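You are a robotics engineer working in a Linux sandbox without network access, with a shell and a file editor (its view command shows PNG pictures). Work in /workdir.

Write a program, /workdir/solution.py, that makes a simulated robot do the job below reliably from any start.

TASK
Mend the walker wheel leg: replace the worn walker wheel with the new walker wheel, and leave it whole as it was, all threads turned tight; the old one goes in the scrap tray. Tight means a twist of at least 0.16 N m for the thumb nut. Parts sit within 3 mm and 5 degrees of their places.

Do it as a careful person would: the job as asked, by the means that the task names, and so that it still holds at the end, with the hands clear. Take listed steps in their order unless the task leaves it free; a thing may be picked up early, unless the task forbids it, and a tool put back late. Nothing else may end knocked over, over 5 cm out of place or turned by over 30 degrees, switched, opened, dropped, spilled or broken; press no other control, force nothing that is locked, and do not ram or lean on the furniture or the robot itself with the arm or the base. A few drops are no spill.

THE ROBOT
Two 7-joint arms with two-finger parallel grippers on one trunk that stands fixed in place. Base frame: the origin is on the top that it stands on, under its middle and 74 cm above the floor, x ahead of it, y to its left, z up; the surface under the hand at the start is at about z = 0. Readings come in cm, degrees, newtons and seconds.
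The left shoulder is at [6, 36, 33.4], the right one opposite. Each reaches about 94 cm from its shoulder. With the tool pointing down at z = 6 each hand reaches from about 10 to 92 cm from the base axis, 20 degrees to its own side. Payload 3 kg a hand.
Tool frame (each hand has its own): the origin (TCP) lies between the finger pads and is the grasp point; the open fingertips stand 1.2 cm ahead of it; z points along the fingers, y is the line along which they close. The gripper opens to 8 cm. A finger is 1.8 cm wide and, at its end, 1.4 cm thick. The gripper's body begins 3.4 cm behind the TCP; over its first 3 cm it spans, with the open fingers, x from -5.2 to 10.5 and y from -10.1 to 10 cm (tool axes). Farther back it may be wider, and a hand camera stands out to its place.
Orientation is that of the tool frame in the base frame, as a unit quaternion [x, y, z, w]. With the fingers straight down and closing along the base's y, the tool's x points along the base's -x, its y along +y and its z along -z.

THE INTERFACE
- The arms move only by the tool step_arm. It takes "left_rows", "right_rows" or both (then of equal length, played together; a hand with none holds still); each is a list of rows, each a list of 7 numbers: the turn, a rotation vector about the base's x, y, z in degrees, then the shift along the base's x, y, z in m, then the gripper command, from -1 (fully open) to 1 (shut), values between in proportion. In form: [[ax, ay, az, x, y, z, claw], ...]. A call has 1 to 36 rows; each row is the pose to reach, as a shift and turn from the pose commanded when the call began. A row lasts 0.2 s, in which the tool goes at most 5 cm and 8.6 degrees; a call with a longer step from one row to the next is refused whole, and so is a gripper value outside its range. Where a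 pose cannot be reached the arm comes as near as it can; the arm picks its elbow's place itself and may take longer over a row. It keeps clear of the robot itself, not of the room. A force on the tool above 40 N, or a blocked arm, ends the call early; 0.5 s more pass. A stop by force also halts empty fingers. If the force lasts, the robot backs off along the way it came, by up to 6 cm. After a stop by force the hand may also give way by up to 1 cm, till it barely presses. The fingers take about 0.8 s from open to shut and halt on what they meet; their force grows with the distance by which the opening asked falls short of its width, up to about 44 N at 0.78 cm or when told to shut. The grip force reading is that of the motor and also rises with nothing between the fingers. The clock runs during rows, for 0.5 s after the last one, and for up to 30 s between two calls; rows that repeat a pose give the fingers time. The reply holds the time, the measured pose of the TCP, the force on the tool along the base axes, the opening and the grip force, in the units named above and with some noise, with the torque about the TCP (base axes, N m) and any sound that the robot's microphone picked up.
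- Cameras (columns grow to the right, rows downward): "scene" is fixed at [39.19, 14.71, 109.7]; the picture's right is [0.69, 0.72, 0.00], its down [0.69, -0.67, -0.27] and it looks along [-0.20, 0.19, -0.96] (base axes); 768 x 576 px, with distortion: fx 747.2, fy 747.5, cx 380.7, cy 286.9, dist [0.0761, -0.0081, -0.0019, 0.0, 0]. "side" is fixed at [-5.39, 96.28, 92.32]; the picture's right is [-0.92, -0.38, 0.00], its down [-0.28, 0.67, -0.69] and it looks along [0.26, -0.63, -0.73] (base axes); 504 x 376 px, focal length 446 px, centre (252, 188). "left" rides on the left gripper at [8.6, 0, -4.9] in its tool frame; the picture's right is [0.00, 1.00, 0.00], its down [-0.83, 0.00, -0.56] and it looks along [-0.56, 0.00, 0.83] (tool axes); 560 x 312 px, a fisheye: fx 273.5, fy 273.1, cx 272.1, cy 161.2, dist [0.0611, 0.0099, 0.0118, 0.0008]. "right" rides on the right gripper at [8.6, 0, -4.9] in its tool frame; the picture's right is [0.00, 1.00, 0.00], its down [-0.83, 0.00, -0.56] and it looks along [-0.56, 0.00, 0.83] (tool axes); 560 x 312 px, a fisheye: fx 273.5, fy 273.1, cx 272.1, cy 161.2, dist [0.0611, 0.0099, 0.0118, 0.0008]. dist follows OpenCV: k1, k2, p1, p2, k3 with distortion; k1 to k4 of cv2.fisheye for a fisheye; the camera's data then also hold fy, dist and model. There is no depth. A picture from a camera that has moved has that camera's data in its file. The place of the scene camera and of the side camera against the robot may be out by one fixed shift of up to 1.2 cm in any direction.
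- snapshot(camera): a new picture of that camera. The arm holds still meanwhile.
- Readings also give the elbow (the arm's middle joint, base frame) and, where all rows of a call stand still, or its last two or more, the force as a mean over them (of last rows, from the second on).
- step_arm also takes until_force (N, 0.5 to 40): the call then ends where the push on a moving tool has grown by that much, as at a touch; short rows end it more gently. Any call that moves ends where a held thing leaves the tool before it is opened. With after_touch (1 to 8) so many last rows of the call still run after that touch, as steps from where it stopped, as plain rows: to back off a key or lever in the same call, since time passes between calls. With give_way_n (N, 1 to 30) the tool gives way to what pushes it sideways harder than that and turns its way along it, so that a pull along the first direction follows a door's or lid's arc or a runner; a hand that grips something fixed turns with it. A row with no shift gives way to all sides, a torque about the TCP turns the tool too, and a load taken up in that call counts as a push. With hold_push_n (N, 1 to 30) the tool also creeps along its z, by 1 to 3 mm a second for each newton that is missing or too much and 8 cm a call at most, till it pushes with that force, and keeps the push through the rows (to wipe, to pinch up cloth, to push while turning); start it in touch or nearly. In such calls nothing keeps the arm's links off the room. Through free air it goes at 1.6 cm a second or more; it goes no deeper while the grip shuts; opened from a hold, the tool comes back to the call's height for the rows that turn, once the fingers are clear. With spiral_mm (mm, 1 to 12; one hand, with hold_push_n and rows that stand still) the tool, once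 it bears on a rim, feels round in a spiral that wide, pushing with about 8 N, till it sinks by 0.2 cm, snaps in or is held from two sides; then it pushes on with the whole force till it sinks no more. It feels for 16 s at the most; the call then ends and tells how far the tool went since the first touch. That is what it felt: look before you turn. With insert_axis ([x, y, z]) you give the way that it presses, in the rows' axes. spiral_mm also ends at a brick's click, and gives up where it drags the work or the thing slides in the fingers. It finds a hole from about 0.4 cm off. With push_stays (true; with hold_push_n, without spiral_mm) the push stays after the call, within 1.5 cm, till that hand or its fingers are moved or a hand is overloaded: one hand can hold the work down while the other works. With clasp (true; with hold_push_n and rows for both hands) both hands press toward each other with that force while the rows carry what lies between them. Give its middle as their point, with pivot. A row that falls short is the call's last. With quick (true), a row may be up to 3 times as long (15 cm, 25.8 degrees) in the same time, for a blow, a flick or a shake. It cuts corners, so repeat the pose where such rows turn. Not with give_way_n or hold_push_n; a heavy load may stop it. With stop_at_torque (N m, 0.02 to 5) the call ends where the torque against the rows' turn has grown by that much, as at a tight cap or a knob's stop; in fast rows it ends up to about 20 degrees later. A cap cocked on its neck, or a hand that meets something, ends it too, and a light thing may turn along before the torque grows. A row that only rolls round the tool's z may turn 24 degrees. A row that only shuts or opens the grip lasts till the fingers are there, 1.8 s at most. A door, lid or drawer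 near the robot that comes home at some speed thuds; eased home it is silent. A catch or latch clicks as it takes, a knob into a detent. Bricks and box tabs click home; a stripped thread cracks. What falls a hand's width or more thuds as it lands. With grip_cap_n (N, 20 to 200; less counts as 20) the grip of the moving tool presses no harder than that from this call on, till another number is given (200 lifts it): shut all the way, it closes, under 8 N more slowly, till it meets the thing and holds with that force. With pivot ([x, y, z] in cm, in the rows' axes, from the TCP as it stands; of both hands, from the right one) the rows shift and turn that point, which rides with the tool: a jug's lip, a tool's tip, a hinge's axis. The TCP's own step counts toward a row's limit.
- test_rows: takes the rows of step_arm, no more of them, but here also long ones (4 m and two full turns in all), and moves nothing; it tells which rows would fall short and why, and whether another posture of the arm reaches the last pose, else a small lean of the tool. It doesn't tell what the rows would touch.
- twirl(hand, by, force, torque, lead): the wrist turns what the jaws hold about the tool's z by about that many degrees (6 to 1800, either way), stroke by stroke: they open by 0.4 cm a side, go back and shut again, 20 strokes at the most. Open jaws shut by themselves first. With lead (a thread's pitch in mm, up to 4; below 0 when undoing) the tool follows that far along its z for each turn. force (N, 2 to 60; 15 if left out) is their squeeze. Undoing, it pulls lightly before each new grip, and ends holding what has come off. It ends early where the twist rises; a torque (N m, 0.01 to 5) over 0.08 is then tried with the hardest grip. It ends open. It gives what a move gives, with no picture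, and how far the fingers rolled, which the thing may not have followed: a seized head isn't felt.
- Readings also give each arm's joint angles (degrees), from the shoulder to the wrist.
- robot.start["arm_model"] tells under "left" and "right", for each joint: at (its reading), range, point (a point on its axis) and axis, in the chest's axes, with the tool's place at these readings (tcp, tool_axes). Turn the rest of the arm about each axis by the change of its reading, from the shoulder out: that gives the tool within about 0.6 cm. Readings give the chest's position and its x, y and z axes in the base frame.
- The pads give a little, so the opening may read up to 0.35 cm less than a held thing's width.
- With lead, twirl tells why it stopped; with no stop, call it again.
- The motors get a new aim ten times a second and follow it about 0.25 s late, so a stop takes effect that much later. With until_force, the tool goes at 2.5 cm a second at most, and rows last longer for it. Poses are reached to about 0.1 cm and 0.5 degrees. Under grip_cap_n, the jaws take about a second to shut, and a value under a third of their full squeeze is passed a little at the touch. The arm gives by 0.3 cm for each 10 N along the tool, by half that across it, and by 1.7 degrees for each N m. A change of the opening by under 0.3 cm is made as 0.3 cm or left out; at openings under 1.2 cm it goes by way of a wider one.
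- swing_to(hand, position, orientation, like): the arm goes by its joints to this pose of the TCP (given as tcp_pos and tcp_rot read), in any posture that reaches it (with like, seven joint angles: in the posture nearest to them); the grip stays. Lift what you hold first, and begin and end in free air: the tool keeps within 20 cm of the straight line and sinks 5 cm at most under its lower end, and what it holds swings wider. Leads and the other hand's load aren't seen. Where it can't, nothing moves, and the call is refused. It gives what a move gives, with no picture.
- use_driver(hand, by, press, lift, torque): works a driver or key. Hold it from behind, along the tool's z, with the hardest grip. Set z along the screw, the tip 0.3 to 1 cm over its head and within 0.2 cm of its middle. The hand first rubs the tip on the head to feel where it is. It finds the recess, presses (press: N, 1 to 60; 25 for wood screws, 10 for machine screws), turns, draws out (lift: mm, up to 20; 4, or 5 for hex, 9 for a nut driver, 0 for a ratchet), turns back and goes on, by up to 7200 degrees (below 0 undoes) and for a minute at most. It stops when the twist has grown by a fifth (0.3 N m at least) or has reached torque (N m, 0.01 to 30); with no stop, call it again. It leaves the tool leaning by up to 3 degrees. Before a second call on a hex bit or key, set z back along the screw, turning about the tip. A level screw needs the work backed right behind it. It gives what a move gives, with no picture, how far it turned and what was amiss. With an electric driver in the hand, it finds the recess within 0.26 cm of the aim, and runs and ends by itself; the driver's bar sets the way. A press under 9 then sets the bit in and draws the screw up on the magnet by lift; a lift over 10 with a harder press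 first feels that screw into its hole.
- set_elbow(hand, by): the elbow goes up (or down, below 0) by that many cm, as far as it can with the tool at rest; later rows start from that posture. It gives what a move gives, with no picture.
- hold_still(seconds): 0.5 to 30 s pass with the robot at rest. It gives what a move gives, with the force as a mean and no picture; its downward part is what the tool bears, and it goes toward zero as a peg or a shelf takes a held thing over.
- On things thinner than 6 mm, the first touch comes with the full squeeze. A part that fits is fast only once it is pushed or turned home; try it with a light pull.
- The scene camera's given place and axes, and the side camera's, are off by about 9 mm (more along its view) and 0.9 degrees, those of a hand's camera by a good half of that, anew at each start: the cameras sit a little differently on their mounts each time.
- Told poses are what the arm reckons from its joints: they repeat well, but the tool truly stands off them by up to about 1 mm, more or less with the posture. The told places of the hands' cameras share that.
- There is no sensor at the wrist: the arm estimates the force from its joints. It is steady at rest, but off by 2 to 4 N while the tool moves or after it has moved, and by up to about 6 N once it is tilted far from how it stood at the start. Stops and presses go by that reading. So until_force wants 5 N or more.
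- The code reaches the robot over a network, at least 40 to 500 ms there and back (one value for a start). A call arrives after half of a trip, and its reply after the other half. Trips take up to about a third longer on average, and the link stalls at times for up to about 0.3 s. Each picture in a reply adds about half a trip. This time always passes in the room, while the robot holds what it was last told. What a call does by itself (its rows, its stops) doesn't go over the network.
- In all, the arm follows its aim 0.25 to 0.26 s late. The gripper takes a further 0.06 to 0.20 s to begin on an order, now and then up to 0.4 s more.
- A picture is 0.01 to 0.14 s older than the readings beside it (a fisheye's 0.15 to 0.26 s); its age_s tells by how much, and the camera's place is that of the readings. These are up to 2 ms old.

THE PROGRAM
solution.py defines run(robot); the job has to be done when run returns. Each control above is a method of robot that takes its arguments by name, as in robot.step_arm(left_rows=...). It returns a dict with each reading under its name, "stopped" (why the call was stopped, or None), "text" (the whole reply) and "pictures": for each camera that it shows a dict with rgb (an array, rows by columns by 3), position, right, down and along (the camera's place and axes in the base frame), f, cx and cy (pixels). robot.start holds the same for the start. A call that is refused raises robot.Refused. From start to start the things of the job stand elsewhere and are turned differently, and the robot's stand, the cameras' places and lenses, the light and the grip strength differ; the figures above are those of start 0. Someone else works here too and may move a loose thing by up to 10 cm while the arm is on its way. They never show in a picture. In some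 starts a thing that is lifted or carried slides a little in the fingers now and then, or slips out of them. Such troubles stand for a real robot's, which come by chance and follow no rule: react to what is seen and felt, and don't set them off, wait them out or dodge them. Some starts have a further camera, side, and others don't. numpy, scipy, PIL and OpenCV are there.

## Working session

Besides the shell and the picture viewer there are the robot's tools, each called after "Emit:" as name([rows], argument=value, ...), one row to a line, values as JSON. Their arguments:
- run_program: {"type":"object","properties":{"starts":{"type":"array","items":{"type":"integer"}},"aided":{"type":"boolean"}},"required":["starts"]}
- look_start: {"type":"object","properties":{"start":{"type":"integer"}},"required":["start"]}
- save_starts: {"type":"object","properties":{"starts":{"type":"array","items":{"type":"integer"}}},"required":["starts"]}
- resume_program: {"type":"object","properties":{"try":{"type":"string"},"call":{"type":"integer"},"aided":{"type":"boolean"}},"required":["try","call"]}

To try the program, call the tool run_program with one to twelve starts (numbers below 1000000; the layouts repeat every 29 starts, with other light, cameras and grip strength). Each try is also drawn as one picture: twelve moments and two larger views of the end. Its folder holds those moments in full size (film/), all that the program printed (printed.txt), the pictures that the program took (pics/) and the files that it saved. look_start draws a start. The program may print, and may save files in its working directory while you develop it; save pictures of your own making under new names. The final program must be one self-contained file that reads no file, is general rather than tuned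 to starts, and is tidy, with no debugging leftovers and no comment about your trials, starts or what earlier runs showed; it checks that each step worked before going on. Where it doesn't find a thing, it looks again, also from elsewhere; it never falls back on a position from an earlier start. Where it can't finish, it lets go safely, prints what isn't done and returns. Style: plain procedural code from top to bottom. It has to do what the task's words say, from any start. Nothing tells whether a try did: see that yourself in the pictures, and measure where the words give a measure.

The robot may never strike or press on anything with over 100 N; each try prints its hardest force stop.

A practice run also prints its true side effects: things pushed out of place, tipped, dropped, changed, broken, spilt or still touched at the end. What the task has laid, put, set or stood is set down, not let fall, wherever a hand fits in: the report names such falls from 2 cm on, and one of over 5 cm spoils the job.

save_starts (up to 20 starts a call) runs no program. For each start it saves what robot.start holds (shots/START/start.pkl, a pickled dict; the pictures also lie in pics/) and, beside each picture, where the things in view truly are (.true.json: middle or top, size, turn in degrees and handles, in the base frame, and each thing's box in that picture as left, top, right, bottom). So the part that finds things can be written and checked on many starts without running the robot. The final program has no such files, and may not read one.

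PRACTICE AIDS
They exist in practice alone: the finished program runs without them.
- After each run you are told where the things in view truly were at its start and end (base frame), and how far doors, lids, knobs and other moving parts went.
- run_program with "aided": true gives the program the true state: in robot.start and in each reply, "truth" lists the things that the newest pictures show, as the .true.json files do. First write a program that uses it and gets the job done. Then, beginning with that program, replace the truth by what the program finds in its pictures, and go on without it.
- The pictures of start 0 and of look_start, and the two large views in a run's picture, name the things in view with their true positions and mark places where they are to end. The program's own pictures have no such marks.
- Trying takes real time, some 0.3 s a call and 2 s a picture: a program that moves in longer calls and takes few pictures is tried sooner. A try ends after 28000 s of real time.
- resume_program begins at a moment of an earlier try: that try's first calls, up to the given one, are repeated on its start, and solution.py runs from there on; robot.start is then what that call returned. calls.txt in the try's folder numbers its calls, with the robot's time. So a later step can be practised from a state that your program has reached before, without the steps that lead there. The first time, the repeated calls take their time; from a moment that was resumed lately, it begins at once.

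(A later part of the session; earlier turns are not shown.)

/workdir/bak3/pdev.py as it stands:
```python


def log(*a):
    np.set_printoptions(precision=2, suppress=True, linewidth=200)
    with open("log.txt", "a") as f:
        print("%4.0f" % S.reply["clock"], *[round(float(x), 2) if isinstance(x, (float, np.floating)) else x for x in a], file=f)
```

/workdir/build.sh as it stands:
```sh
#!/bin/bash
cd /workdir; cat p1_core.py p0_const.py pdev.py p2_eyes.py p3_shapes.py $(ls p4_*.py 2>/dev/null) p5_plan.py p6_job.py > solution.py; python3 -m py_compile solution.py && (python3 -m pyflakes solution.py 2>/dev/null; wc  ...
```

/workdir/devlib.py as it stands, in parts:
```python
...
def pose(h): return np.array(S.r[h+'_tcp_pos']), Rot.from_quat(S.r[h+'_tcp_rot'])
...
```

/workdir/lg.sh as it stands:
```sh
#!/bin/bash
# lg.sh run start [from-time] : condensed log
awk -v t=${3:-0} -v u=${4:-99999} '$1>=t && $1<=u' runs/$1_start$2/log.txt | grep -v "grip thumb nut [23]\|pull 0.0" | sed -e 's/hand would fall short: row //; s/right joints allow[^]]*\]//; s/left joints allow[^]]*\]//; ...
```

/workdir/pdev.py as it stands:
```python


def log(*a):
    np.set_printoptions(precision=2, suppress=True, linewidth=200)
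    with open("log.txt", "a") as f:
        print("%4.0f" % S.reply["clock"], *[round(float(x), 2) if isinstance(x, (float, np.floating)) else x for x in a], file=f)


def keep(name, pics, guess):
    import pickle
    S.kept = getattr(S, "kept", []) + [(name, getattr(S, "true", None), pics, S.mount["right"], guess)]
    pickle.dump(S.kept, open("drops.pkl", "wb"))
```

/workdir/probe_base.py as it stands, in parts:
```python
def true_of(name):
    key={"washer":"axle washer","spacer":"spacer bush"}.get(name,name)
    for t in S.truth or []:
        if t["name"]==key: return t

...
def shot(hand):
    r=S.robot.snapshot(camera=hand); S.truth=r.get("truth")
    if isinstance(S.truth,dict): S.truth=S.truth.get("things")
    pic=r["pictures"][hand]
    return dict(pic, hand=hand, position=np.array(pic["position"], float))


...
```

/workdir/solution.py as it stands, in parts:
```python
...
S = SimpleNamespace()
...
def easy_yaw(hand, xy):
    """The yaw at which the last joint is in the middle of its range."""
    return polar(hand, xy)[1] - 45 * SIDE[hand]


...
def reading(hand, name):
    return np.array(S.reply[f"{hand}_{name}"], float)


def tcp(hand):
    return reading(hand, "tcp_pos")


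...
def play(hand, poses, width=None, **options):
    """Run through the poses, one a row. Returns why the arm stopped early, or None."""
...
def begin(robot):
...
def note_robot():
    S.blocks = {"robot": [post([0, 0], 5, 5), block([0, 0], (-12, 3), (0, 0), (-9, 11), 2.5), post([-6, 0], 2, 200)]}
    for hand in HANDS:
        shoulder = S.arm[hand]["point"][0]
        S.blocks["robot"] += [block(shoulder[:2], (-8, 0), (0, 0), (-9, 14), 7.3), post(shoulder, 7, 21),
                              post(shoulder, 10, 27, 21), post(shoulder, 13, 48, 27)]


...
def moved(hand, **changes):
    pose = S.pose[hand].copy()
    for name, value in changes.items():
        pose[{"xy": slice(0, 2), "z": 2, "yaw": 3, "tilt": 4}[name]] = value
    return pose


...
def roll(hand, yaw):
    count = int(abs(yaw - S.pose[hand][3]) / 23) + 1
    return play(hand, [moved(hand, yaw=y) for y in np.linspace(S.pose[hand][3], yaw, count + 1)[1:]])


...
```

Emit:
run_program(starts=[82,23,24,35,33,117,124,126,127,128,129,132])

```text
start 82: the program ran to its end; ended at 630 s after 359 calls; force stops 1, the hardest at 40 N; side effects: none; picture: runs/032_start82/film.png
truly, at the start (base frame, cm): new walker wheel middle [5.9, -18.8, 1.7], turned 86.0 degrees; spacer bush middle [36.0, 4.0, 10.5], turned -90.0 degrees; axle washer middle [36.0, 4.0, 11.3], turned -90.0 degrees; thumb nut middle [36.0, 4.0, 12.2], turned -90.0 degrees; axle cap middle [36.0, 4.0, 14.1], turned -90.0 degrees; worn walker wheel middle [36.0, 4.0, 8.1], turned -90.0 degrees; scrap top [40.6, -22.2, 0.4], turned -105.0 degrees; wheel leaflet middle [57.7, 18.2, 13.3], turned -95.0 degrees; knurled knob middle [41.0, -41.0, 1.0], turned -90.0 degrees; scrap tray middle [40.6, -22.2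, 1.8], turned -105.0 degrees; window lid middle [33.0, -42.5, 1.2], turned -90.0 degrees; cup wheel middle [41.5, -55.5, 1.5], turned -50.0 degrees; alarm lens middle [25.0, -44.5, 1.2], turned -90.0 degrees
truly, at the end (base frame, cm): new walker wheel middle [36.0, 4.0, 8.1], turned 159.0 degrees; spacer bush middle [36.0, 3.9, 10.5], turned 138.0 degrees; axle washer middle [36.0, 4.1, 11.3], turned -91.0 degrees; thumb nut middle [36.0, 4.0, 12.2], turned -94.0 degrees; axle cap middle [36.0, 4.0, 14.1], turned -73.0 degrees; worn walker wheel middle [40.6, -22.2, 2.1], turned -102.0 degrees; scrap top [40.6, -22.2, 0.4], turned -105.0 degrees; peg board middle [23.5, 20.0, 0.9], turned -90.0 degrees; wheel leaflet middle [58.0, 18.4, 13.3], turned -94.0 degrees; scrap tray middle [40.6, -22.2, 1.8], turned -105.0 degrees
Done.

start 23: the program ran to its end; ended at 888 s after 521 calls; force stops 0; side effects: none; picture: runs/032_start23/film.png
truly, at the start (base frame, cm): new walker wheel middle [11.1, -21.2, 1.7], turned -156.0 degrees; spacer bush middle [36.0, -1.0, 10.5], turned -90.0 degrees; axle washer middle [36.0, -1.0, 11.3], turned -90.0 degrees; thumb nut middle [36.0, -1.0, 12.2], turned -90.0 degrees; axle cap middle [36.0, -1.0, 14.1], turned -90.0 degrees; worn walker wheel middle [36.0, -1.0, 8.1], turned -90.0 degrees; scrap top [32.7, -16.6, 0.4], turned -101.0 degrees; wheel leaflet middle [55.4, 13.4, 13.3], turned -89.0 degrees; knurled knob middle [41.0, -46.0, 1.0], turned -90.0 degrees; scrap tray middle [32.7, -16.6, 1.8], turned -101.0 degrees; window lid middle [33.0, -47.5, 1.2], turned -90.0 degrees
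truly, at the end (base frame, cm): new walker wheel middle [36.0, -1.1, 8.1], turned -148.0 degrees; spacer bush middle [36.0, -1.1, 10.5], turned -74.0 degrees; axle washer middle [36.1, -1.0, 11.3], turned -93.0 degrees; thumb nut middle [36.0, -1.0, 12.2], turned 58.0 degrees; axle cap middle [36.0, -1.0, 14.1], turned -99.0 degrees; worn walker wheel middle [32.6, -16.7, 2.1], turned -122.0 degrees; scrap top [32.7, -16.6, 0.4], turned -101.0 degrees; scrap tray middle [32.7, -16.6, 1.8], turned -101.0 degrees; wheel leaflet middle [55.4, 13.4, 13.3], turned -89.0 degrees; peg board middle [23.5, 15.0, 0.9], turned -90.0 degrees
Done.

start 24: the program ran to its end; ended at 632 s after 371 calls; force stops 0; side effects: none; picture: runs/032_start24/film.png
truly, at the start (base frame, cm): new walker wheel middle [5.9, -18.8, 1.7], turned 86.0 degrees; spacer bush middle [36.0, 4.0, 10.5], turned -90.0 degrees; axle washer middle [36.0, 4.0, 11.3], turned -90.0 degrees; thumb nut middle [36.0, 4.0, 12.2], turned -90.0 degrees; axle cap middle [36.0, 4.0, 14.1], turned -90.0 degrees; worn walker wheel middle [36.0, 4.0, 8.1], turned -90.0 degrees; scrap top [40.6, -22.2, 0.4], turned -105.0 degrees; wheel leaflet middle [57.7, 18.2, 13.3], turned -95.0 degrees; scrap tray middle [40.6, -22.2, 1.8], turned -105.0 degrees; knurled knob middle [41.0, -41.0, 1.0], turned -90.0 degrees; window lid middle [33.0, -42.5, 1.2], turned -90.0 degrees
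truly, at the end (base frame, cm): new walker wheel middle [36.0, 4.0, 8.1], turned 89.0 degrees; spacer bush middle [36.0, 4.0, 10.5], turned 4.0 degrees; axle washer middle [36.0, 4.1, 11.3], turned -115.0 degrees; thumb nut middle [36.0, 4.0, 12.2], turned -82.0 degrees; axle cap middle [36.0, 4.0, 14.1], turned -74.0 degrees; worn walker wheel middle [40.4, -22.3, 2.1], turned -88.0 degrees; scrap top [40.6, -22.2, 0.4], turned -105.0 degrees; wheel leaflet middle [57.7, 18.2, 13.3], turned -95.0 degrees; peg board middle [23.5, 20.0, 0.9], turned -90.0 degrees; scrap tray middle [40.6, -22.2, 1.8], turned -105.0 degrees
Done.

start 35: the program ran to its end; ended at 1037 s after 517 calls; force stops 1, the hardest at 40 N; side effects: none; picture: runs/032_start35/film.png
truly, at the start (base frame, cm): new walker wheel middle [8.2, -18.1, 1.7], turned -55.0 degrees; spacer bush middle [36.0, -6.0, 10.5], turned -90.0 degrees; axle washer middle [36.0, -6.0, 11.3], turned -90.0 degrees; thumb nut middle [36.0, -6.0, 12.2], turned -90.0 degrees; axle cap middle [36.0, -6.0, 14.1], turned -90.0 degrees; worn walker wheel middle [36.0, -6.0, 8.1], turned -90.0 degrees; scrap top [52.4, -27.3, 0.4], turned -94.0 degrees; wheel leaflet middle [55.4, 4.5, 13.3], turned -89.0 degrees; scrap tray middle [52.4, -27.3, 1.8], turned -94.0 degrees
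truly, at the end (base frame, cm): new walker wheel middle [36.0, -6.0, 8.1], turned -48.0 degrees; spacer bush middle [36.0, -6.0, 10.5], turned 73.0 degrees; axle washer middle [36.0, -6.0, 11.3], turned -126.0 degrees; thumb nut middle [36.0, -6.0, 12.2], turned 126.0 degrees; axle cap middle [36.0, -6.0, 14.1], turned 61.0 degrees; worn walker wheel middle [52.5, -27.3, 2.1], turned 115.0 degrees; scrap top [52.4, -27.3, 0.4], turned -94.0 degrees; wheel leaflet middle [55.4, 4.5, 13.3], turned -89.0 degrees; peg board middle [23.5, 10.0, 0.9], turned -90.0 degrees; scrap tray middle [52.4, -27.3, 1.8], turned -94.0 degrees
Done.

start 33: the program ran to its end; ended at 1194 s after 436 calls; force stops 1, the hardest at 40 N; side effects: none; picture: runs/032_start33/film.png
truly, at the start (base frame, cm): new walker wheel middle [16.3, -5.3, 1.7], turned -31.0 degrees; spacer bush middle [36.0, 14.0, 10.5], turned -90.0 degrees; axle washer middle [36.0, 14.0, 11.3], turned -90.0 degrees; thumb nut middle [36.0, 14.0, 12.2], turned -90.0 degrees; axle cap middle [36.0, 14.0, 14.1], turned -90.0 degrees; worn walker wheel middle [36.0, 14.0, 8.1], turned -90.0 degrees; scrap top [37.8, -2.9, 0.4], turned 102.0 degrees; wheel leaflet middle [59.6, 24.7, 13.3], turned -90.0 degrees; scrap tray middle [37.8, -2.9, 1.8], turned 102.0 degrees
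truly, at the end (base frame, cm): new walker wheel middle [36.0, 14.1, 8.1], turned -24.0 degrees; spacer bush middle [36.0, 14.0, 10.5], turned 127.0 degrees; axle washer middle [36.0, 14.0, 11.3], turned 82.0 degrees; thumb nut middle [36.0, 14.0, 12.2], turned -134.0 degrees; axle cap middle [36.0, 14.0, 14.1], turned -23.0 degrees; worn walker wheel middle [38.1, -2.9, 2.1], turned -113.0 degrees; scrap top [37.8, -2.9, 0.4], turned 102.0 degrees; scrap tray middle [37.8, -2.9, 1.8], turned 102.0 degrees; wheel leaflet middle [59.6, 24.7, 13.3], turned -90.0 degrees; peg board middle [23.5, 30.0, 0.9], turned -90.0 degrees
Done.

start 117: the program ran to its end; ended at 887 s after 540 calls; force stops 0; side effects: none; picture: runs/032_start117/film.png
truly, at the start (base frame, cm): new walker wheel middle [23.4, -24.7, 1.7], turned 158.0 degrees; spacer bush middle [36.0, 4.0, 10.5], turned -90.0 degrees; axle washer middle [36.0, 4.0, 11.3], turned -90.0 degrees; thumb nut middle [36.0, 4.0, 12.2], turned -90.0 degrees; axle cap middle [36.0, 4.0, 14.1], turned -90.0 degrees; worn walker wheel middle [36.0, 4.0, 8.1], turned -90.0 degrees; scrap top [21.2, -3.2, 0.4], turned -83.0 degrees; tablet stand middle [78.1, 41.7, 54.5], turned 85.0 degrees; wheel leaflet middle [58.1, 14.7, 13.3], turned -84.0 degrees; knurled knob middle [41.0, -41.0, 1.0], turned -90.0 degrees
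truly, at the end (base frame, cm): new walker wheel middle [36.0, 4.0, 8.1], turned -115.0 degrees; spacer bush middle [36.0, 4.0, 10.5], turned -95.0 degrees; axle washer middle [36.0, 4.1, 11.3], turned -91.0 degrees; thumb nut middle [36.0, 4.0, 12.2], turned -152.0 degrees; axle cap middle [36.0, 4.0, 14.1], turned -1.0 degrees; worn walker wheel middle [21.2, -3.1, 2.1], turned -107.0 degrees; scrap top [21.2, -3.2, 0.4], turned -83.0 degrees; scrap tray middle [21.2, -3.2, 1.8], turned -83.0 degrees; wheel leaflet middle [58.1, 14.7, 13.3], turned -84.0 degrees; peg board middle [23.5, 20.0, 0.9], turned -90.0 degrees
Done.

start 124: the program ran to its end; ended at 682 s after 359 calls; force stops 0; side effects: none; picture: runs/032_start124/film.png
truly, at the start (base frame, cm): new walker wheel middle [12.0, -13.6, 1.7], turned 27.0 degrees; spacer bush middle [36.0, 9.0, 10.5], turned -90.0 degrees; axle washer middle [36.0, 9.0, 11.3], turned -90.0 degrees; thumb nut middle [36.0, 9.0, 12.2], turned -90.0 degrees; axle cap middle [36.0, 9.0, 14.1], turned -90.0 degrees; worn walker wheel middle [36.0, 9.0, 8.1], turned -90.0 degrees; scrap top [35.7, -11.2, 0.4], turned -94.0 degrees; wheel leaflet middle [58.0, 26.6, 13.3], turned -97.0 degrees; peg board middle [23.5, 25.0, 0.9], turned -90.0 degrees; scrap tray middle [35.7, -11.2, 1.8], turned -94.0 degrees; knurled knob middle [41.0, -36.0, 1.0], turned -90.0 degrees
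truly, at the end (base frame, cm): new walker wheel middle [36.1, 9.0, 8.1], turned 28.0 degrees; spacer bush middle [36.0, 9.1, 10.5], turned 61.0 degrees; axle washer middle [36.0, 9.0, 11.3], turned -100.0 degrees; thumb nut middle [36.0, 9.0, 12.2], turned -88.0 degrees; axle cap middle [36.0, 9.0, 14.1], turned -60.0 degrees; worn walker wheel middle [35.7, -11.2, 2.1], turned -87.0 degrees; scrap top [35.7, -11.2, 0.4], turned -94.0 degrees; scrap tray middle [35.7, -11.2, 1.8], turned -94.0 degrees; peg board middle [23.5, 25.0, 0.9], turned -90.0 degrees; wheel leaflet middle [58.0, 26.6, 13.3], turned -97.0 degrees; tablet stand middle [78.1, 46.7, 54.5], turned 85.0 degrees
Done.

start 126: the program ran to its end; ended at 778 s after 387 calls; force stops 1, the hardest at 40 N; side effects: none; picture: runs/032_start126/film.png
truly, at the start (base frame, cm): new walker wheel middle [18.9, -8.2, 1.7], turned 137.0 degrees; spacer bush middle [36.0, 4.0, 10.5], turned -90.0 degrees; axle washer middle [36.0, 4.0, 11.3], turned -90.0 degrees; thumb nut middle [36.0, 4.0, 12.2], turned -90.0 degrees; axle cap middle [36.0, 4.0, 14.1], turned -90.0 degrees; worn walker wheel middle [36.0, 4.0, 8.1], turned -90.0 degrees; scrap top [46.3, -19.8, 0.4], turned -73.0 degrees; wheel leaflet middle [56.8, 13.8, 13.3], turned -89.0 degrees; scrap tray middle [46.3, -19.8, 1.8], turned -73.0 degrees; knurled knob middle [41.0, -41.0, 1.0], turned -90.0 degrees; peg board middle [23.5, 20.0, 0.9], turned -90.0 degrees; window lid middle [33.0, -42.5, 1.2], turned -90.0 degrees
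truly, at the end (base frame, cm): new walker wheel middle [36.1, 4.0, 8.1], turned 136.0 degrees; spacer bush middle [36.0, 4.0, 10.5], turned -74.0 degrees; axle washer middle [36.0, 4.0, 11.3], turned -149.0 degrees; thumb nut middle [36.0, 4.0, 12.2], turned -31.0 degrees; axle cap middle [36.0, 4.0, 14.1], turned 75.0 degrees; worn walker wheel middle [46.2, -19.9, 2.1], turned -81.0 degrees; scrap top [46.3, -19.8, 0.4], turned -73.0 degrees; wheel leaflet middle [56.8, 13.8, 13.3], turned -89.0 degrees; peg board middle [23.5, 20.0, 0.9], turned -90.0 degrees; scrap tray middle [46.3, -19.8, 1.8], turned -73.0 degrees
Done.

start 127: the program ran to its end; ended at 718 s after 369 calls; force stops 0; side effects: none; picture: runs/032_start127/film.png
truly, at the start (base frame, cm): new walker wheel middle [24.9, -15.5, 1.7], turned 23.0 degrees; spacer bush middle [36.0, 4.0, 10.5], turned -90.0 degrees; axle washer middle [36.0, 4.0, 11.3], turned -90.0 degrees; thumb nut middle [36.0, 4.0, 12.2], turned -90.0 degrees; axle cap middle [36.0, 4.0, 14.1], turned -90.0 degrees; worn walker wheel middle [36.0, 4.0, 8.1], turned -90.0 degrees; scrap top [51.7, -19.2, 0.4], turned -110.0 degrees; wheel leaflet middle [59.2, 15.1, 13.3], turned -94.0 degrees; scrap tray middle [51.7, -19.2, 1.8], turned -110.0 degrees; knurled knob middle [41.0, -41.0, 1.0], turned -90.0 degrees
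truly, at the end (base frame, cm): new walker wheel middle [36.0, 3.9, 8.1], turned 17.0 degrees; spacer bush middle [36.0, 4.0, 10.5], turned 76.0 degrees; axle washer middle [36.0, 4.1, 11.3], turned -91.0 degrees; thumb nut middle [36.0, 4.0, 12.2], turned -83.0 degrees; axle cap middle [36.0, 4.0, 14.1], turned 175.0 degrees; worn walker wheel middle [51.7, -19.1, 2.1], turned 148.0 degrees; scrap top [51.7, -19.2, 0.4], turned -110.0 degrees; wheel leaflet middle [59.2, 15.1, 13.3], turned -94.0 degrees; peg board middle [23.5, 20.0, 0.9], turned -90.0 degrees; scrap tray middle [51.7, -19.2, 1.8], turned -110.0 degrees
Done.

start 128: the program ran to its end; ended at 656 s after 364 calls; force stops 2, the hardest at 40 N; side effects: none; picture: runs/032_start128/film.png
truly, at the start (base frame, cm): new walker wheel middle [23.2, -17.4, 1.7], turned -172.0 degrees; spacer bush middle [36.0, 4.0, 10.5], turned -90.0 degrees; axle washer middle [36.0, 4.0, 11.3], turned -90.0 degrees; thumb nut middle [36.0, 4.0, 12.2], turned -90.0 degrees; axle cap middle [36.0, 4.0, 14.1], turned -90.0 degrees; worn walker wheel middle [36.0, 4.0, 8.1], turned -90.0 degrees; scrap top [56.4, -13.3, 0.4], turned -93.0 degrees; wheel leaflet middle [55.7, 21.7, 13.3], turned -94.0 degrees; scrap tray middle [56.4, -13.3, 1.8], turned -93.0 degrees; knurled knob middle [41.0, -41.0, 1.0], turned -90.0 degrees; window lid middle [33.0, -42.5, 1.2], turned -90.0 degrees
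truly, at the end (base frame, cm): new walker wheel middle [36.0, 4.1, 8.1], turned -177.0 degrees; spacer bush middle [36.1, 4.0, 10.5], turned -104.0 degrees; axle washer middle [36.1, 4.0, 11.3], turned -91.0 degrees; thumb nut middle [36.0, 4.0, 12.2], turned -79.0 degrees; axle cap middle [36.0, 4.0, 14.1], turned -29.0 degrees; worn walker wheel middle [56.5, -13.2, 2.1], turned -10.0 degrees; scrap top [56.5, -13.3, 0.4], turned -93.0 degrees; peg board middle [23.5, 20.0, 0.9], turned -90.0 degrees; wheel leaflet middle [55.7, 21.7, 13.3], turned -94.0 degrees; scrap tray middle [56.5, -13.3, 1.8], turned -93.0 degrees
Done.

start 129: the program ran to its end; ended at 849 s after 430 calls; force stops 0; side effects: none; picture: runs/032_start129/film.png
truly, at the start (base frame, cm): new walker wheel middle [22.7, -5.5, 1.7], turned -28.0 degrees; spacer bush middle [36.0, 4.0, 10.5], turned -90.0 degrees; axle washer middle [36.0, 4.0, 11.3], turned -90.0 degrees; thumb nut middle [36.0, 4.0, 12.2], turned -90.0 degrees; axle cap middle [36.0, 4.0, 14.1], turned -90.0 degrees; worn walker wheel middle [36.0, 4.0, 8.1], turned -90.0 degrees; scrap top [51.5, -20.1, 0.4], turned -127.0 degrees; scrap tray middle [51.5, -20.1, 1.8], turned -127.0 degrees; wheel leaflet middle [58.7, 21.1, 13.3], turned -87.0 degrees; tablet stand middle [78.1, 41.7, 54.5], turned 85.0 degrees; tablet computer middle [79.8, 41.6, 57.1], turned 85.0 degrees; knurled knob middle [41.0, -41.0, 1.0], turned -90.0 degrees; window lid middle [33.0, -42.5, 1.2], turned -90.0 degrees
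truly, at the end (base frame, cm): new walker wheel middle [36.0, 4.0, 8.1], turned -26.0 degrees; spacer bush middle [36.0, 3.9, 10.5], turned -59.0 degrees; axle washer middle [36.0, 4.1, 11.3], turned -90.0 degrees; thumb nut middle [36.0, 4.0, 12.2], turned 92.0 degrees; axle cap middle [36.0, 4.0, 14.1], turned -5.0 degrees; worn walker wheel middle [51.5, -20.1, 2.1], turned -94.0 degrees; scrap top [51.5, -20.1, 0.4], turned -127.0 degrees; peg board middle [23.5, 20.0, 0.9], turned -90.0 degrees; wheel leaflet middle [58.7, 21.1, 13.3], turned -87.0 degrees; scrap tray middle [51.5, -20.1, 1.8], turned -127.0 degrees
Done.

start 132: the program ran to its end; ended at 991 s after 563 calls; force stops 1, the hardest at 40 N; side effects: none; picture: runs/032_start132/film.png
truly, at the start (base frame, cm): new walker wheel middle [18.3, -17.3, 1.7], turned 110.0 degrees; spacer bush middle [36.0, -1.0, 10.5], turned -90.0 degrees; axle washer middle [36.0, -1.0, 11.3], turned -90.0 degrees; thumb nut middle [36.0, -1.0, 12.2], turned -90.0 degrees; axle cap middle [36.0, -1.0, 14.1], turned -90.0 degrees; worn walker wheel middle [36.0, -1.0, 8.1], turned -90.0 degrees; scrap top [40.2, -27.0, 0.4], turned -79.0 degrees; wheel leaflet middle [56.1, 17.9, 13.3], turned -82.0 degrees; knurled knob middle [41.0, -46.0, 1.0], turned -90.0 degrees
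truly, at the end (base frame, cm): new walker wheel middle [36.0, -1.0, 8.1], turned 117.0 degrees; spacer bush middle [36.0, -0.9, 10.5], turned 97.0 degrees; axle washer middle [36.0, -0.9, 11.3], turned -107.0 degrees; thumb nut middle [36.0, -1.0, 12.2], turned 174.0 degrees; axle cap middle [36.0, -1.0, 14.1], turned 33.0 degrees; worn walker wheel middle [40.3, -27.1, 2.1], turned -115.0 degrees; scrap top [40.2, -27.0, 0.4], turned -79.0 degrees; peg board middle [23.5, 15.0, 0.9], turned -90.0 degrees; wheel leaflet middle [56.1, 17.9, 13.3], turned -82.0 degrees; scrap tray middle [40.2, -27.0, 1.8], turned -79.0 degrees
Done.
```

```bash
cd /workdir; mkdir -p bak4; cp p*.py solution.py bak4/; for s in 82 23 24 35 33 117 124 126 127 128 129 132; do echo "== $s"; ./lg.sh 032 $s | grep -E "STOP|SLIP|TROUBLE|pose |fetch|caught|spiral|early|swing" | cut -c1-200; done
```

```text
== 82
 40 STOP None ["", 'heard: pop'] [36.03 4.03 16.55] 1.71
 205 STOP stopped in row 9 (right hand): the force on the tool passed its limit at 40 N ; ["", 'stops so far: 1, the hardest at 40 N'] [44.09 -7.94 1.21] 2.64
 621 STOP stopped in row 2 (right hand): the force on the tool changed by as much as was asked; ["", 'heard: snap', 'stops so far: 1, the hardest at 40 N'] [35.99 4.06 14
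== 23
 38 STOP None ["", 'heard: pop'] [36. -1.09 16.62] 1.72
 306 STOP out of reach ['left hand out of reach, approached as far as the arm can: row 4 (row 4: the other arm; 3.8 cm and 0.0 d)', ""] [ 18.77 -21.49 24.14] 4.99
 310 swing [ 40.4 -31.8 4. 142.5 2.4 69.3 -2.3] None
 418 swing [ 40.2 -31.8 4.3 142.5 2.3 69.2 -1.9] None
 439 STOP stopped in row 5 (right hand): the held thing left the tool; [""] [27.53 3.41 13.11] 0.0
 439 SLIP washer [27.53 3.41 13.11]
 455 pose washer 0.81 [22.08 4.92 0.83] [ 0.01 -0.04 -1. ] 4
 468 fetch washer [ 22.08 4.92 1.92 218.55 16. ] 0.7 [22.04 4.87 2.21]
 474 STOP stopped in row 5 (right hand): the held thing left the tool; [""] [14.25 6.91 7.6 ] 0.0
 474 SLIP washer [14.25 6.91 7.6 ]
 491 pose washer 0.8 [16.94 6.45 0.01] [ 0.02 -0. -1. ] 4
 773 pose axle cap 0.9 [ 47.97 -21.24 0.77] [0.03 0.03 1. ] 4
 829 pose axle cap 0.9 [ 48.01 -21.14 0.76] [0.04 0.01 1. ] 4
 860 STOP stopped in row 5 (right hand): the force on the tool changed by as much as was asked; ["", 'heard: snap'] [36.02 -0.99 14.56] 1.72
 871 swing [ 40.4 -31.9 4. 142.6 2. 69.1 -2.2] None
== 24
 38 STOP None ["", 'heard: pop'] [35.93 3.89 16.62] 1.73
 410 STOP stopped in row 4 (right hand): the held thing left the tool; [""] [11.76 9.82 7.2 ] 0.0
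 410 SLIP thumb nut [11.76 9.82 7.2 ]
 428 pose thumb nut 0.87 [11.81 9.8 0.84] [-0.07 -0.02 1. ] 4
 626 STOP None ["", 'heard: snap'] [36. 3.89 14.48] 1.73
== 35
 38 STOP None ["", 'heard: pop'] [35.93 -6.02 16.54] 1.7
 208 STOP stopped in row 12 (right hand): the held thing left the tool; ["", 'heard: thud'] [ 34.87 -18.06 16.62] 0.0
 208 SLIP washer [ 34.87 -18.06 16.62]
 227 pose washer 0.8 [ 34.57 -17.96 0.07] [ 0.04 -0.05 -1. ] 4
 234 STOP out of reach ['right hand out of reach, approached as far as the arm can: row 5 (row 5: joint 1, 6 at its end (1 is at the shoulder); 1.6 cm and 0.0 d)', ""] [ 
 239 swing [ 31.9 -31.7 1. 142.5 0.4 69.3 -0.4] None
 441 pose washer 0.8 [ 34.56 -17.96 0.15] [-0.12 0.05 0.99] 4
 458 fetch washer [ 34.56 -17.96 1.27 107.3 -16. ] 0.0 [ 34.6 -18.01 1.42]
 490 STOP out of reach ['right hand out of reach, approached as far as the arm can: row 3 (row 3: joint 5, 6 at its end (1 is at the shoulder); 0.7 cm and 0.0 d)', ""] [1
 495 swing [ 40.3 -32. 4. 142.6 2.3 69.2 -2. ] None
 509 pose washer 0.82 [13.57 -5.8 0.08] [-0.03 0.09 -1. ] 4
 525 STOP stopped in row 9 (right hand): the force on the tool passed its limit at 40 N ; ["", 'stops so far: 1, the hardest at 40 N'] [13.55 -5.9 1.25] 4.28
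 605 pose thumb nut 0.87 [11.91 11.98 0.86] [-0.08 -0. 1. ] 4
 653 swing [ 40.6 -31.9 3.9 142.7 2.1 69. -2. ] None
 672 pose thumb nut 0.87 [11.89 11.96 0.84] [-0. -0.01 1. ] 4
 997 swing [ 40.4 -31.9 3.9 142.6 2.2 69.2 -2. ] None
1031 STOP None ["", 'heard: snap', 'stops so far: 1, the hardest at 40 N'] [36.03 -5.9 14.46] 1.7
== 33
 40 STOP None ["", 'heard: pop'] [36.08 13.95 16.63] 1.68
 219 STOP stopped in row 8 (right hand): the force on the tool passed its limit at 40 N ; ["", 'stops so far: 1, the hardest at 40 N'] [14.07 7.91 1.25] 2.6
 269 swing [ 40.5 -32. 3.6 142.6 2.1 69.2 -1.9] None
 746 TROUBLE the thumb nut does not come tight
 990 TROUBLE the thumb nut does not come tight
1142 pose axle cap 0.89 [22.04 9.83 0.74] [-0.02 0.05 1. ] 4
1188 STOP None ["", 'heard: snap', 'stops so far: 1, the hardest at 40 N'] [36.02 14.11 14.57] 1.7
== 117
 36 STOP None ["", 'heard: pop'] [35.91 3.95 14.65] 1.71
 241 swing [ 21.2 -31.9 0.6 142.8 0.2 68.8 -0.3] None
 391 pose spacer 0.9 [ 37.84 -17.93 0.54] [ 0.02 -0.03 -1. ] 4
 444 pose spacer 0.91 [ 37.9 -17.98 0.56] [0. 0.07 1. ] 4
 543 pose washer 0.78 [11.73 12. 0.04] [ 0.05 0.09 -0.99] 4
 588 swing [ 40.6 -31.8 3.9 142.5 1.9 69.2 -1.6] None
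 798 pose axle cap 0.88 [ 39.82 -10.07 0.73] [-0.02 0.01 1. ] 4
 847 pose axle cap 0.87 [ 39.88 -10. 0.74] [-0.04 0.01 1. ] 4
 882 STOP stopped in row 12 (right hand): the force on the tool changed by as much as was asked; ["", 'heard: snap'] [35.95 4.07 14.59] 1.71
== 124
 45 STOP None ["", 'heard: pop'] [35.95 8.93 16.62] 1.68
 259 swing [ 40.5 -31.8 4.1 142.6 2. 69.2 -1.8] None
 676 STOP stopped in row 14 (right hand): the force on the tool changed by as much as was asked; ["", 'heard: snap'] [36.04 9.02 14.58] 1.68
== 126
 50 STOP None ["", 'heard: pop'] [36.04 3.96 16.55] 1.73
 72 STOP stopped in row 7 (right hand): the force on the tool passed its limit at 40 N ; ["", 'stops so far: 1, the hardest at 40 N'] [32.26 4.95 15.52] 4.11
 72 TROUBLE the right arm was stopped on its way
 545 pose thumb nut 0.87 [12.1 13.84 0.84] [-0.01 -0.05 1. ] 4
 772 STOP stopped in row 13 (right hand): the force on the tool changed by as much as was asked; ["", 'heard: snap', 'stops so far: 1, the hardest at 40 N'] [36. 3.97 14.
== 127
 42 STOP None ["", 'heard: pop'] [36.02 3.99 16.66] 1.7
 350 STOP stopped in row 4 (right hand): the held thing left the tool; [""] [15.95 14.03 7.15] 0.0
 350 SLIP spacer [15.95 14.03 7.15]
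 367 pose spacer 0.88 [16. 14.1 0.6] [-0.01 0.05 1. ] 4
 708 STOP stopped in row 2 (right hand): the force on the tool changed by as much as was asked; ["", 'heard: snap'] [35.95 4.06 14.6 ] 1.7
== 128
 1 STOP stopped in row 2 (left hand): the force on the tool passed its limit at 40 N ; ["", 'stops so far: 1, the hardest at 40 N'] [63.52 20.48 38.11] 8.0
 2 STOP stopped in row 2 (left hand): the force on the tool passed its limit at 40 N ; ["", 'stops so far: 2, the hardest at 40 N'] [63.2 20.57 38.04] 8.0
 37 STOP None ["", 'heard: pop', 'stops so far: 2, the hardest at 40 N'] [36.05 4. 16.6 ] 1.72
 281 swing [ 23.4 -31.7 0.7 142.4 0.4 69.4 -0.2] None
 367 pose spacer 0.87 [ 32. -12. 0.57] [0.01 0.1 0.99] 4
 646 STOP stopped in row 2 (right hand): the force on the tool changed by as much as was asked; ["", 'heard: snap', 'stops so far: 2, the hardest at 40 N'] [36.03 4.04 14
== 129
 36 STOP None ["", 'heard: pop'] [35.92 4.04 16.63] 1.72
 434 pose thumb nut 0.77 [ 7.87 14.07 0.94] [-0.02 0.02 1. ] 4
 493 pose thumb nut 0.75 [ 7.93 14.11 0.8 ] [-0.11 0. 0.99] 4
 783 TROUBLE the thumb nut does not come tight
 844 STOP None ["", 'heard: snap'] [35.98 4.03 14.42] 1.72
== 132
 39 STOP None ["", 'heard: pop'] [36.07 -0.89 16.58] 1.72
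 275 swing [ 14.2 -31.8 0.4 142.5 0.3 69.3 -0.1] None
 395 pose spacer 0.91 [21.95 -6.89 0.66] [-0.05 0. 1. ] 4
 452 pose spacer 0.91 [22.04 -6.96 0.63] [-0.02 -0.01 1. ] 4
 471 STOP stopped in row 10 (right hand): the force on the tool passed its limit at 40 N ; ["", 'stops so far: 1, the hardest at 40 N'] [22.03 -6.95 1.25] 3.53
 478 STOP stopped in row 3 (right hand): the held thing left the tool; ["", 'stops so far: 1, the hardest at 40 N'] [28.32 -1.67 14.28] 0.0
 478 SLIP spacer [28.32 -1.67 14.28]
 496 pose spacer 0.92 [24.65 -4.51 0.6 ] [-0.01 0.02 1. ] 4
 511 fetch spacer [ 24.65 -4.51 1.55 149.36 47. ] 0.0 [24.7 -4.56 1.55]
 553 pose spacer 0.92 [13.94 15.05 0.63] [-0.04 0.08 1. ] 4
 880 pose axle cap 0.9 [ 54. -12.92 0.77] [-0.05 0.03 1. ] 4
 946 pose axle cap 0.9 [ 54.04 -12.93 0.78] [-0.05 -0.01 1. ] 4
 986 STOP stopped in row 14 (right hand): the force on the tool changed by as much as was asked; ["", 'heard: snap', 'stops so far: 1, the hardest at 40 N'] [35.96 -0.85 
```

```bash
cd /workdir; W=260 ./lg.sh 032 33 480 1194 | grep -v TEST | cut -c1-230; echo; W=230 ./lg.sh 032 129 400 849 | grep -v TEST
```

```text
 578 twirl ['fingers rolled: 281.0', 'strokes: 4', 'stopped: the twist at the wrist rose to the torque asked for'] the twist at the wrist rose to the torque asked for 281.0
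 607 twirl ['fingers rolled: 141.0', 'strokes: 4', 'stopped: the twist at the wrist rose to the torque asked for'] the twist at the wrist rose to the torque asked for 141.0
 638 twirl ['fingers rolled: 154.0', 'strokes: 4', 'stopped: the twist at the wrist rose to the torque asked for'] the twist at the wrist rose to the torque asked for 154.0
 657 twirl ['fingers rolled: 113.0', 'strokes: 3', 'stopped: the twist at the wrist rose to the torque asked for'] the twist at the wrist rose to the torque asked for 113.0
 682 twirl ['fingers rolled: 30.0', 'strokes: 2', 'stopped: the twist at the wrist rose to the torque asked for'] the twist at the wrist rose to the torque asked for 30.0
 712 twirl ['fingers rolled: 153.0', 'strokes: 4', 'stopped: the twist at the wrist rose to the torque asked for'] the twist at the wrist rose to the torque asked for 153.0
 731 twirl ['fingers rolled: 93.0', 'strokes: 3', 'stopped: the twist at the wrist rose to the torque asked for'] the twist at the wrist rose to the torque asked for 93.0
 746 twirl ['fingers rolled: 28.0', 'strokes: 2', 'stopped: the twist at the wrist rose to the torque asked for'] the twist at the wrist rose to the torque asked for 28.0
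 746 TROUBLE the thumb nut does not come tight
 805 twirl ['fingers rolled: 223.0', 'strokes: 5', 'stopped: the twist at the wrist rose to the torque asked for'] the twist at the wrist rose to the torque asked for 223.0
 821 twirl ['fingers rolled: 36.0', 'strokes: 2', 'stopped: the twist at the wrist rose to the torque asked for'] the twist at the wrist rose to the torque asked for 36.0
 853 twirl ['fingers rolled: 188.0', 'strokes: 4', 'stopped: the twist at the wrist rose to the torque asked for'] the twist at the wrist rose to the torque asked for 188.0
 882 twirl ['fingers rolled: 142.0', 'strokes: 4', 'stopped: the twist at the wrist rose to the torque asked for'] the twist at the wrist rose to the torque asked for 142.0
 914 twirl ['fingers rolled: 188.0', 'strokes: 4', 'stopped: the twist at the wrist rose to the torque asked for'] the twist at the wrist rose to the torque asked for 188.0
 942 twirl ['fingers rolled: 142.0', 'strokes: 4', 'stopped: the twist at the wrist rose to the torque asked for'] the twist at the wrist rose to the torque asked for 142.0
 972 twirl ['fingers rolled: 154.0', 'strokes: 4', 'stopped: the twist at the wrist rose to the torque asked for'] the twist at the wrist rose to the torque asked for 154.0
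 990 twirl ['fingers rolled: 52.0', 'strokes: 2', 'stopped: the twist at the wrist rose to the torque asked for'] the twist at the wrist rose to the torque asked for 52.0
 990 TROUBLE the thumb nut does not come tight
1016 twirl ['fingers rolled: 22.0', 'strokes: 2', 'stopped: the twist at the wrist rose to the torque asked for'] the twist at the wrist rose to the torque asked for 22.0
1035 twirl ['fingers rolled: 92.0', 'strokes: 3', 'stopped: the twist at the wrist rose to the torque asked for'] the twist at the wrist rose to the torque asked for 92.0
1072 twirl ['fingers rolled: 81.0', 'strokes: 4', 'stopped: the twist at the wrist rose to the torque asked for'] the twist at the wrist rose to the torque asked for 81.0
1086 twirl ['fingers rolled: 1.0', 'strokes: 2', 'stopped: the twist at the wrist rose to the torque asked for'] the twist at the wrist rose to the torque asked for 1.0
1092 part axle cap 0.88 [22.18 9.97 0.72]
1092 fit axle cap [22.23 9.94 0. 0. 0. ] 0.86 0.15 [ 22.08 9.97 1.2 -19.28 0. ]
1105 ref axle cap 1.25 [-0.08 0.02 -0.02] 0.84 [-0.03 1.42 1.49]
1107 grip axle cap 1.68 [22.25 9.89 1.46]
1114 held [-1.52 0.29 0. ] 0.73
1128 parked axle cap [22.09 9.91 1.45] [11.02 0.08] 7 0
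1132 part axle cap 0.88 [22.11 9.77 0.72]
1142 pose axle cap 0.89 [22.04 9.83 0.74] [-0.02 0.05 1. ] 4
1142 search axle cap [22.09 9.91 0. ] [22.04 9.83 0.01]
1153 part axle cap 0.89 [22.04 9.83 0.72]
1153 fit axle cap [22.04 9.86 0. 0. 0. ] 0.86 0.03 [ 22.04 9.83 1.2 -19.29 0. ]
1163 ref axle cap 1.23 [-0.03 0. -0.04] 0.86 [-0.02 1.43 1.5 ]
1165 grip axle cap 1.7 [22.04 9.79 1.44]
1172 held [-1.28 0.48 0. ] 0.72
1181 helix [-0.02 -0.52 -4.3 ] [-1.4 -0.5 1.8]
1184 down axle cap 13.29
1188 STOP None ["", 'heard: snap', 'stops so far: 1, the hardest at 40 N'] [36.02 14.11 14.57] 1.7
1192 cap [36.08 13.82 13.19 0. 0. ] 0.93

 410 parked thumb nut [ 7.89 14.03 1.36] [102.75 0.16] 7 0
 417 part thumb nut 0.78 [ 7.94 14.08 0.86]
 434 pose thumb nut 0.77 [ 7.87 14.07 0.94] [-0.02 0.02 1. ] 4
 434 search thumb nut [ 7.89 14.03 0. ] [ 7.87 14.07 0.07]
 439 part thumb nut 0.7 [ 7.9 14.01 0.86]
 439 fit thumb nut [ 7.87 14.04 0. 0. 0. ] 0.74 0.02 [ 7.87 14.07 1.2 252.87 0. ]
 447 ref thumb nut 1.25 [-0.05 -0.09 -0.1 ] 0.65 [0.02 1.35 1.5 ]
 457 held [1.48 0.8 0. ] 0.65
 470 parked thumb nut [ 7.93 14.07 1.66] [102.66 -0.09] 7 0
 476 part thumb nut 0.64 [ 7.85 14.15 0.86]
 493 pose thumb nut 0.75 [ 7.93 14.11 0.8 ] [-0.11 0. 0.99] 4
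 493 search thumb nut [ 7.93 14.07 0. ] [ 7.93 14.11 -0.07]
 500 part thumb nut 0.7 [ 7.86 14.05 0.86]
 500 fit thumb nut [ 7.86 14.07 0. 0. 0. ] 0.78 0.08 [ 7.93 14.11 1.2 252.8 0. ]
 511 ref thumb nut 1.23 [ 0. -0.12 -0.1 ] 0.66 [-0.03 1.35 1.48]
 520 held [1.36 0.73 0. ] 0.58
 527 helix [ 0.42 -0.5 -3.4 ] [-0.8 1. -1.5]
 530 down thumb nut 12.35
 638 twirl ['fingers rolled: 293.0', 'strokes: 4', 'stopped: the twist at the wrist rose to the torque asked for'] the twist at the wrist rose to the torque asked for 293.0
 654 twirl ['fingers rolled: 36.0', 'strokes: 2', 'stopped: the twist at the wrist rose to the torque asked for'] the twist at the wrist rose to the torque asked for 36.0
 680 twirl ['fingers rolled: 52.0', 'strokes: 2', 'stopped: the twist at the wrist rose to the torque asked for'] the twist at the wrist rose to the torque asked for 52.0
 697 twirl ['fingers rolled: 30.0', 'strokes: 2', 'stopped: the twist at the wrist rose to the torque asked for'] the twist at the wrist rose to the torque asked for 30.0
 712 twirl ['fingers rolled: 30.0', 'strokes: 2', 'stopped: the twist at the wrist rose to the torque asked for'] the twist at the wrist rose to the torque asked for 30.0
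 729 twirl ['fingers rolled: 56.0', 'strokes: 2', 'stopped: the twist at the wrist rose to the torque asked for'] the twist at the wrist rose to the torque asked for 56.0
 745 twirl ['fingers rolled: 30.0', 'strokes: 2', 'stopped: the twist at the wrist rose to the torque asked for'] the twist at the wrist rose to the torque asked for 30.0
 783 twirl ['fingers rolled: 133.0', 'strokes: 5', 'stopped: the twist at the wrist rose to the torque asked for'] the twist at the wrist rose to the torque asked for 133.0
 783 TROUBLE the thumb nut does not come tight
 807 twirl ['fingers rolled: 12.0', 'strokes: 2', 'stopped: the twist at the wrist rose to the torque asked for'] the twist at the wrist rose to the torque asked for 12.0
 813 part axle cap 0.9 [13.81 8.03 0.72]
 813 fit axle cap [13.79 8.05 0. 0. 0. ] 0.96 0.18 [13.95 7.98 1.2 79.75 0. ]
 824 ref axle cap 1.21 [ 0.04 0.01 -0.05] 0.78 [0.01 1.42 1.48]
 825 grip axle cap 1.72 [13.75 8.05 1.43]
 829 held [0.71 0.74 0. ] 0.81
 838 helix [-0.08 0.14 -3.4 ] [ 1.1 2.1 -0.4]
 841 down axle cap 13.27
 844 STOP None ["", 'heard: snap'] [35.98 4.03 14.42] 1.72
 848 cap [35.92 3.94 13.26 0. 0. ] 0.84
```

```bash
cd /workdir; for d in runs/032_start*; do echo "$d: $(grep -E 'parked thumb nut' $d/log.txt | sed 's/.*\] \[\([-0-9. ]*\)\].*/\1/' | awk '{printf "park %s ", $1}') $(grep 'fit thumb nut' $d/log.txt | awk '{printf "pick %s ", $(NF-2)}') down $(grep 'down thumb' $d/log.txt | awk '{print $NF}') rolled: $(grep twirl $d/log.txt | awk '{printf "%d ", $NF}')"; done; for d in runs/025_start*; do echo "$d: rolled: $(grep twirl $d/log.txt | awk '{printf "%d ", $NF}')"; done; sed -n '/twirl/p' runs/032_start33/calls.txt | head -3; cat runs/032_start33/printed.txt | tail
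```

```text
runs/032_start117: park 176.45  pick 11.61  down 12.33 rolled: 260 0 
runs/032_start124: park 214.91  pick 80.01  down 12.34 rolled: 318 2 
runs/032_start126: park 233.23 park 158.21  pick 233.08 pick 233.03  down 12.32 rolled: 293 0 
runs/032_start127: park 232.62  pick -7.4  down 12.4 rolled: 277 56 87 1 
runs/032_start128: park 232.72  pick -7.46  down 12.3 rolled: 277 36 2 
runs/032_start129: park 237.74 park 102.75 park 102.66  pick 252.8 pick 252.87 pick 252.8  down 12.35 rolled: 293 36 52 30 30 56 30 133 12 
runs/032_start132: park 217.2  pick 82.05  down 12.29 rolled: 293 98 2 
runs/032_start23: park 110.36  pick 95.72  down 12.26 rolled: 293 36 62 1 
runs/032_start24: park 232.46  pick -7.3 pick -7.23  down 12.36 rolled: 286 1 
runs/032_start33: park 215.75  pick 20.78  down 12.27 rolled: 281 141 154 113 30 153 93 28 223 36 188 142 188 142 154 52 22 92 81 1 
runs/032_start35: park 232.62 park 98.03 park 98.11  pick 232.99 pick 232.98 pick 233.01  down 12.3 rolled: 292 36 46 36 50 36 114 2 
runs/032_start82: park 232.36  pick -7.51  down 12.26 rolled: 355 2 
runs/025_start64: rolled: 286 1 
runs/025_start72: rolled: 307 1 
runs/025_start73: rolled: 261 0 
runs/025_start75: rolled: 292 1 
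runs/025_start81: rolled: 293 1 
runs/025_start82: rolled: 
runs/025_start87: rolled: 269 22 64 2 
runs/025_start89: rolled: 282 1 
runs/025_start90: rolled: 273 2 
runs/025_start92: rolled: 318 89 2 
runs/025_start94: rolled: 293 2 
runs/025_start96: rolled: 293 2 
311 578.1 s twirl
313 607.4 s twirl
315 637.7 s twirl
Done.
```

```bash
cd /workdir; cat > probe_tq.py <<'E'
def run(robot):
    begin(robot); note_robot(); hand="right"
    S.width[hand]=float(reading(hand,"gripper_width"))
    def nut():
        shot(hand); t=true_of("thumb nut"); return t and t["yaw"]
    print(robot.start["text"][-400:] if "text" in robot.start else list(robot.start))
    print("nut",nut(),S.pose[hand].round(2),reading(hand,"joint angles"))
    S.axle=tcp(hand)[:2]
    for rep in range(2):
        roll(hand, easy_yaw(hand,S.axle)+30)
        play(hand,[S.pose[hand]]*3); t0=reading(hand,"wrist_torque")[2]
        play(hand,[S.pose[hand]]*5,0)
        print("grip",reading(hand,"gripper_width"),reading(hand,"grip_force"),t0,reading(hand,"wrist_torque"))
        out=[]
        for k in range(20):
            play(hand,[moved(hand,yaw=S.pose[hand][3]-(1 if k<6 else 4))]*3)
            out.append((round(float(reading(hand,"wrist_torque")[2]-t0),2),round(float(reading(hand,"gripper_width")),2)))
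        print(out,"nut",nut())
        play(hand,[S.pose[hand]]*3,4)
        print(reading(hand,"wrist_torque"),"nut",nut())
    S.reply=robot.twirl(hand=hand,by=540,force=20,torque=0.2,lead=1.25); print(S.reply["text"][-300:],nut())
E
./build.sh && cat probe_base.py probe_tq.py >> solution.py
```

```text
1605 solution.py
```

Emit:
resume_program(try="032_start33", call=311, aided=true)

```text
start 33: the program ran to its end; ended at 660 s after 55 calls; force stops 1, the hardest at 40 N; side effects: none; picture: runs/033_start33/film.png
truly, at the start (base frame, cm): new walker wheel middle [16.3, -5.3, 1.7], turned -31.0 degrees; spacer bush middle [36.0, 14.0, 10.5], turned -90.0 degrees; axle washer middle [36.0, 14.0, 11.3], turned -90.0 degrees; thumb nut middle [36.0, 14.0, 12.2], turned -90.0 degrees; axle cap middle [36.0, 14.0, 14.1], turned -90.0 degrees; worn walker wheel middle [36.0, 14.0, 8.1], turned -90.0 degrees; scrap top [37.8, -2.9, 0.4], turned 102.0 degrees; wheel leaflet middle [59.6, 24.7, 13.3], turned -90.0 degrees; scrap tray middle [37.8, -2.9, 1.8], turned 102.0 degrees
truly, at the end (base frame, cm): new walker wheel middle [36.0, 14.1, 8.1], turned -24.0 degrees; spacer bush middle [36.0, 14.0, 10.5], turned 127.0 degrees; axle washer middle [36.0, 14.0, 11.3], turned 82.0 degrees; thumb nut middle [36.0, 14.0, 12.2], turned -134.0 degrees; axle cap middle [22.1, 10.0, 0.9], turned 177.0 degrees; worn walker wheel middle [38.1, -2.9, 2.1], turned -113.0 degrees; scrap top [37.8, -2.9, 0.4], turned 102.0 degrees; scrap tray middle [37.8, -2.9, 1.8], turned 102.0 degrees; peg board middle [23.5, 30.0, 0.9], turned -90.0 degrees; wheel leaflet middle [59.6, 24.7, 13.3], turned -90.0 degrees
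orque: [-0.06, -0.05, 0.0]
right_gripper_width: 4.67
right_grip_force: 0.0
right_joint angles: [63.3, 22.9, -4.3, 120.2, 2.8, 37.0, 14.8]
right_elbow: [15.5, -18.5, 59.28]
chest position: [0.0, 0.01, 33.4]
chest axes: [[1.0, 0.0, 0.0], [0.0, 1.0, 0.0], [0.0, 0.0, 1.0]]
stops so far: 1, the hardest at 40 N
fingers rolled: 281.0
strokes: 4
stopped: the twist at the wrist rose to the torque asked for
nut -134.0 [36.04 14.02 12.86 42.31  0.  ] [ 63.3  22.9  -4.3 120.2   2.8  37.   14.8]
grip 3.04 39.8 0.1 [-0.02 -0.16  0.1 ]
[(0.23, 3.04), (0.13, 3.04), (0.14, 3.01), (0.13, 3.01), (0.11, 3.01), (0.16, 2.99), (-0.08, 2.97), (-0.19, 2.92), (0.38, 2.92), (0.54, 2.94), (0.37, 2.99), (0.38, 3.01), (0.21, 3.04), (0.07, 3.04), (-0.02, 2.99), (-0.12, 2.97), (-0.24, 2.92), (0.41, 2.92), (0.52, 2.94), (0.35, 2.99)] nut -134.0
[-0.08 -0.01 -0.01] nut -134.0
grip 3.04 40.1 -0.07 [ 0.03  0.04 -0.08]
[(0.27, 3.04), (0.26, 3.01), (0.24, 3.01), (0.19, 3.01), (0.26, 3.01), (0.25, 2.99), (0.15, 2.97), (-0.01, 2.92), (0.68, 2.92), (0.59, 2.94), (0.65, 2.99), (0.48, 3.01), (0.37, 3.04), (0.27, 3.04), (0.42, 2.99), (0.12, 2.97), (-0.04, 2.92), (0.57, 2.92), (0.86, 2.94), (0.64, 2.99)] nut -134.0
[-0.06 -0.04  0.08] nut -134.0
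6, 23.0, 1.4, 120.1, -1.0, 37.0, -6.2]
right_elbow: [16.51, -19.1, 59.32]
chest position: [0.0, 0.01, 33.4]
chest axes: [[1.0, 0.0, 0.0], [0.0, 1.0, 0.0], [0.0, 0.0, 1.0]]
stops so far: 1, the hardest at 40 N
fingers rolled: 2.0
strokes: 2
stopped: the twist at the wrist rose to the torque asked for -134.0
```

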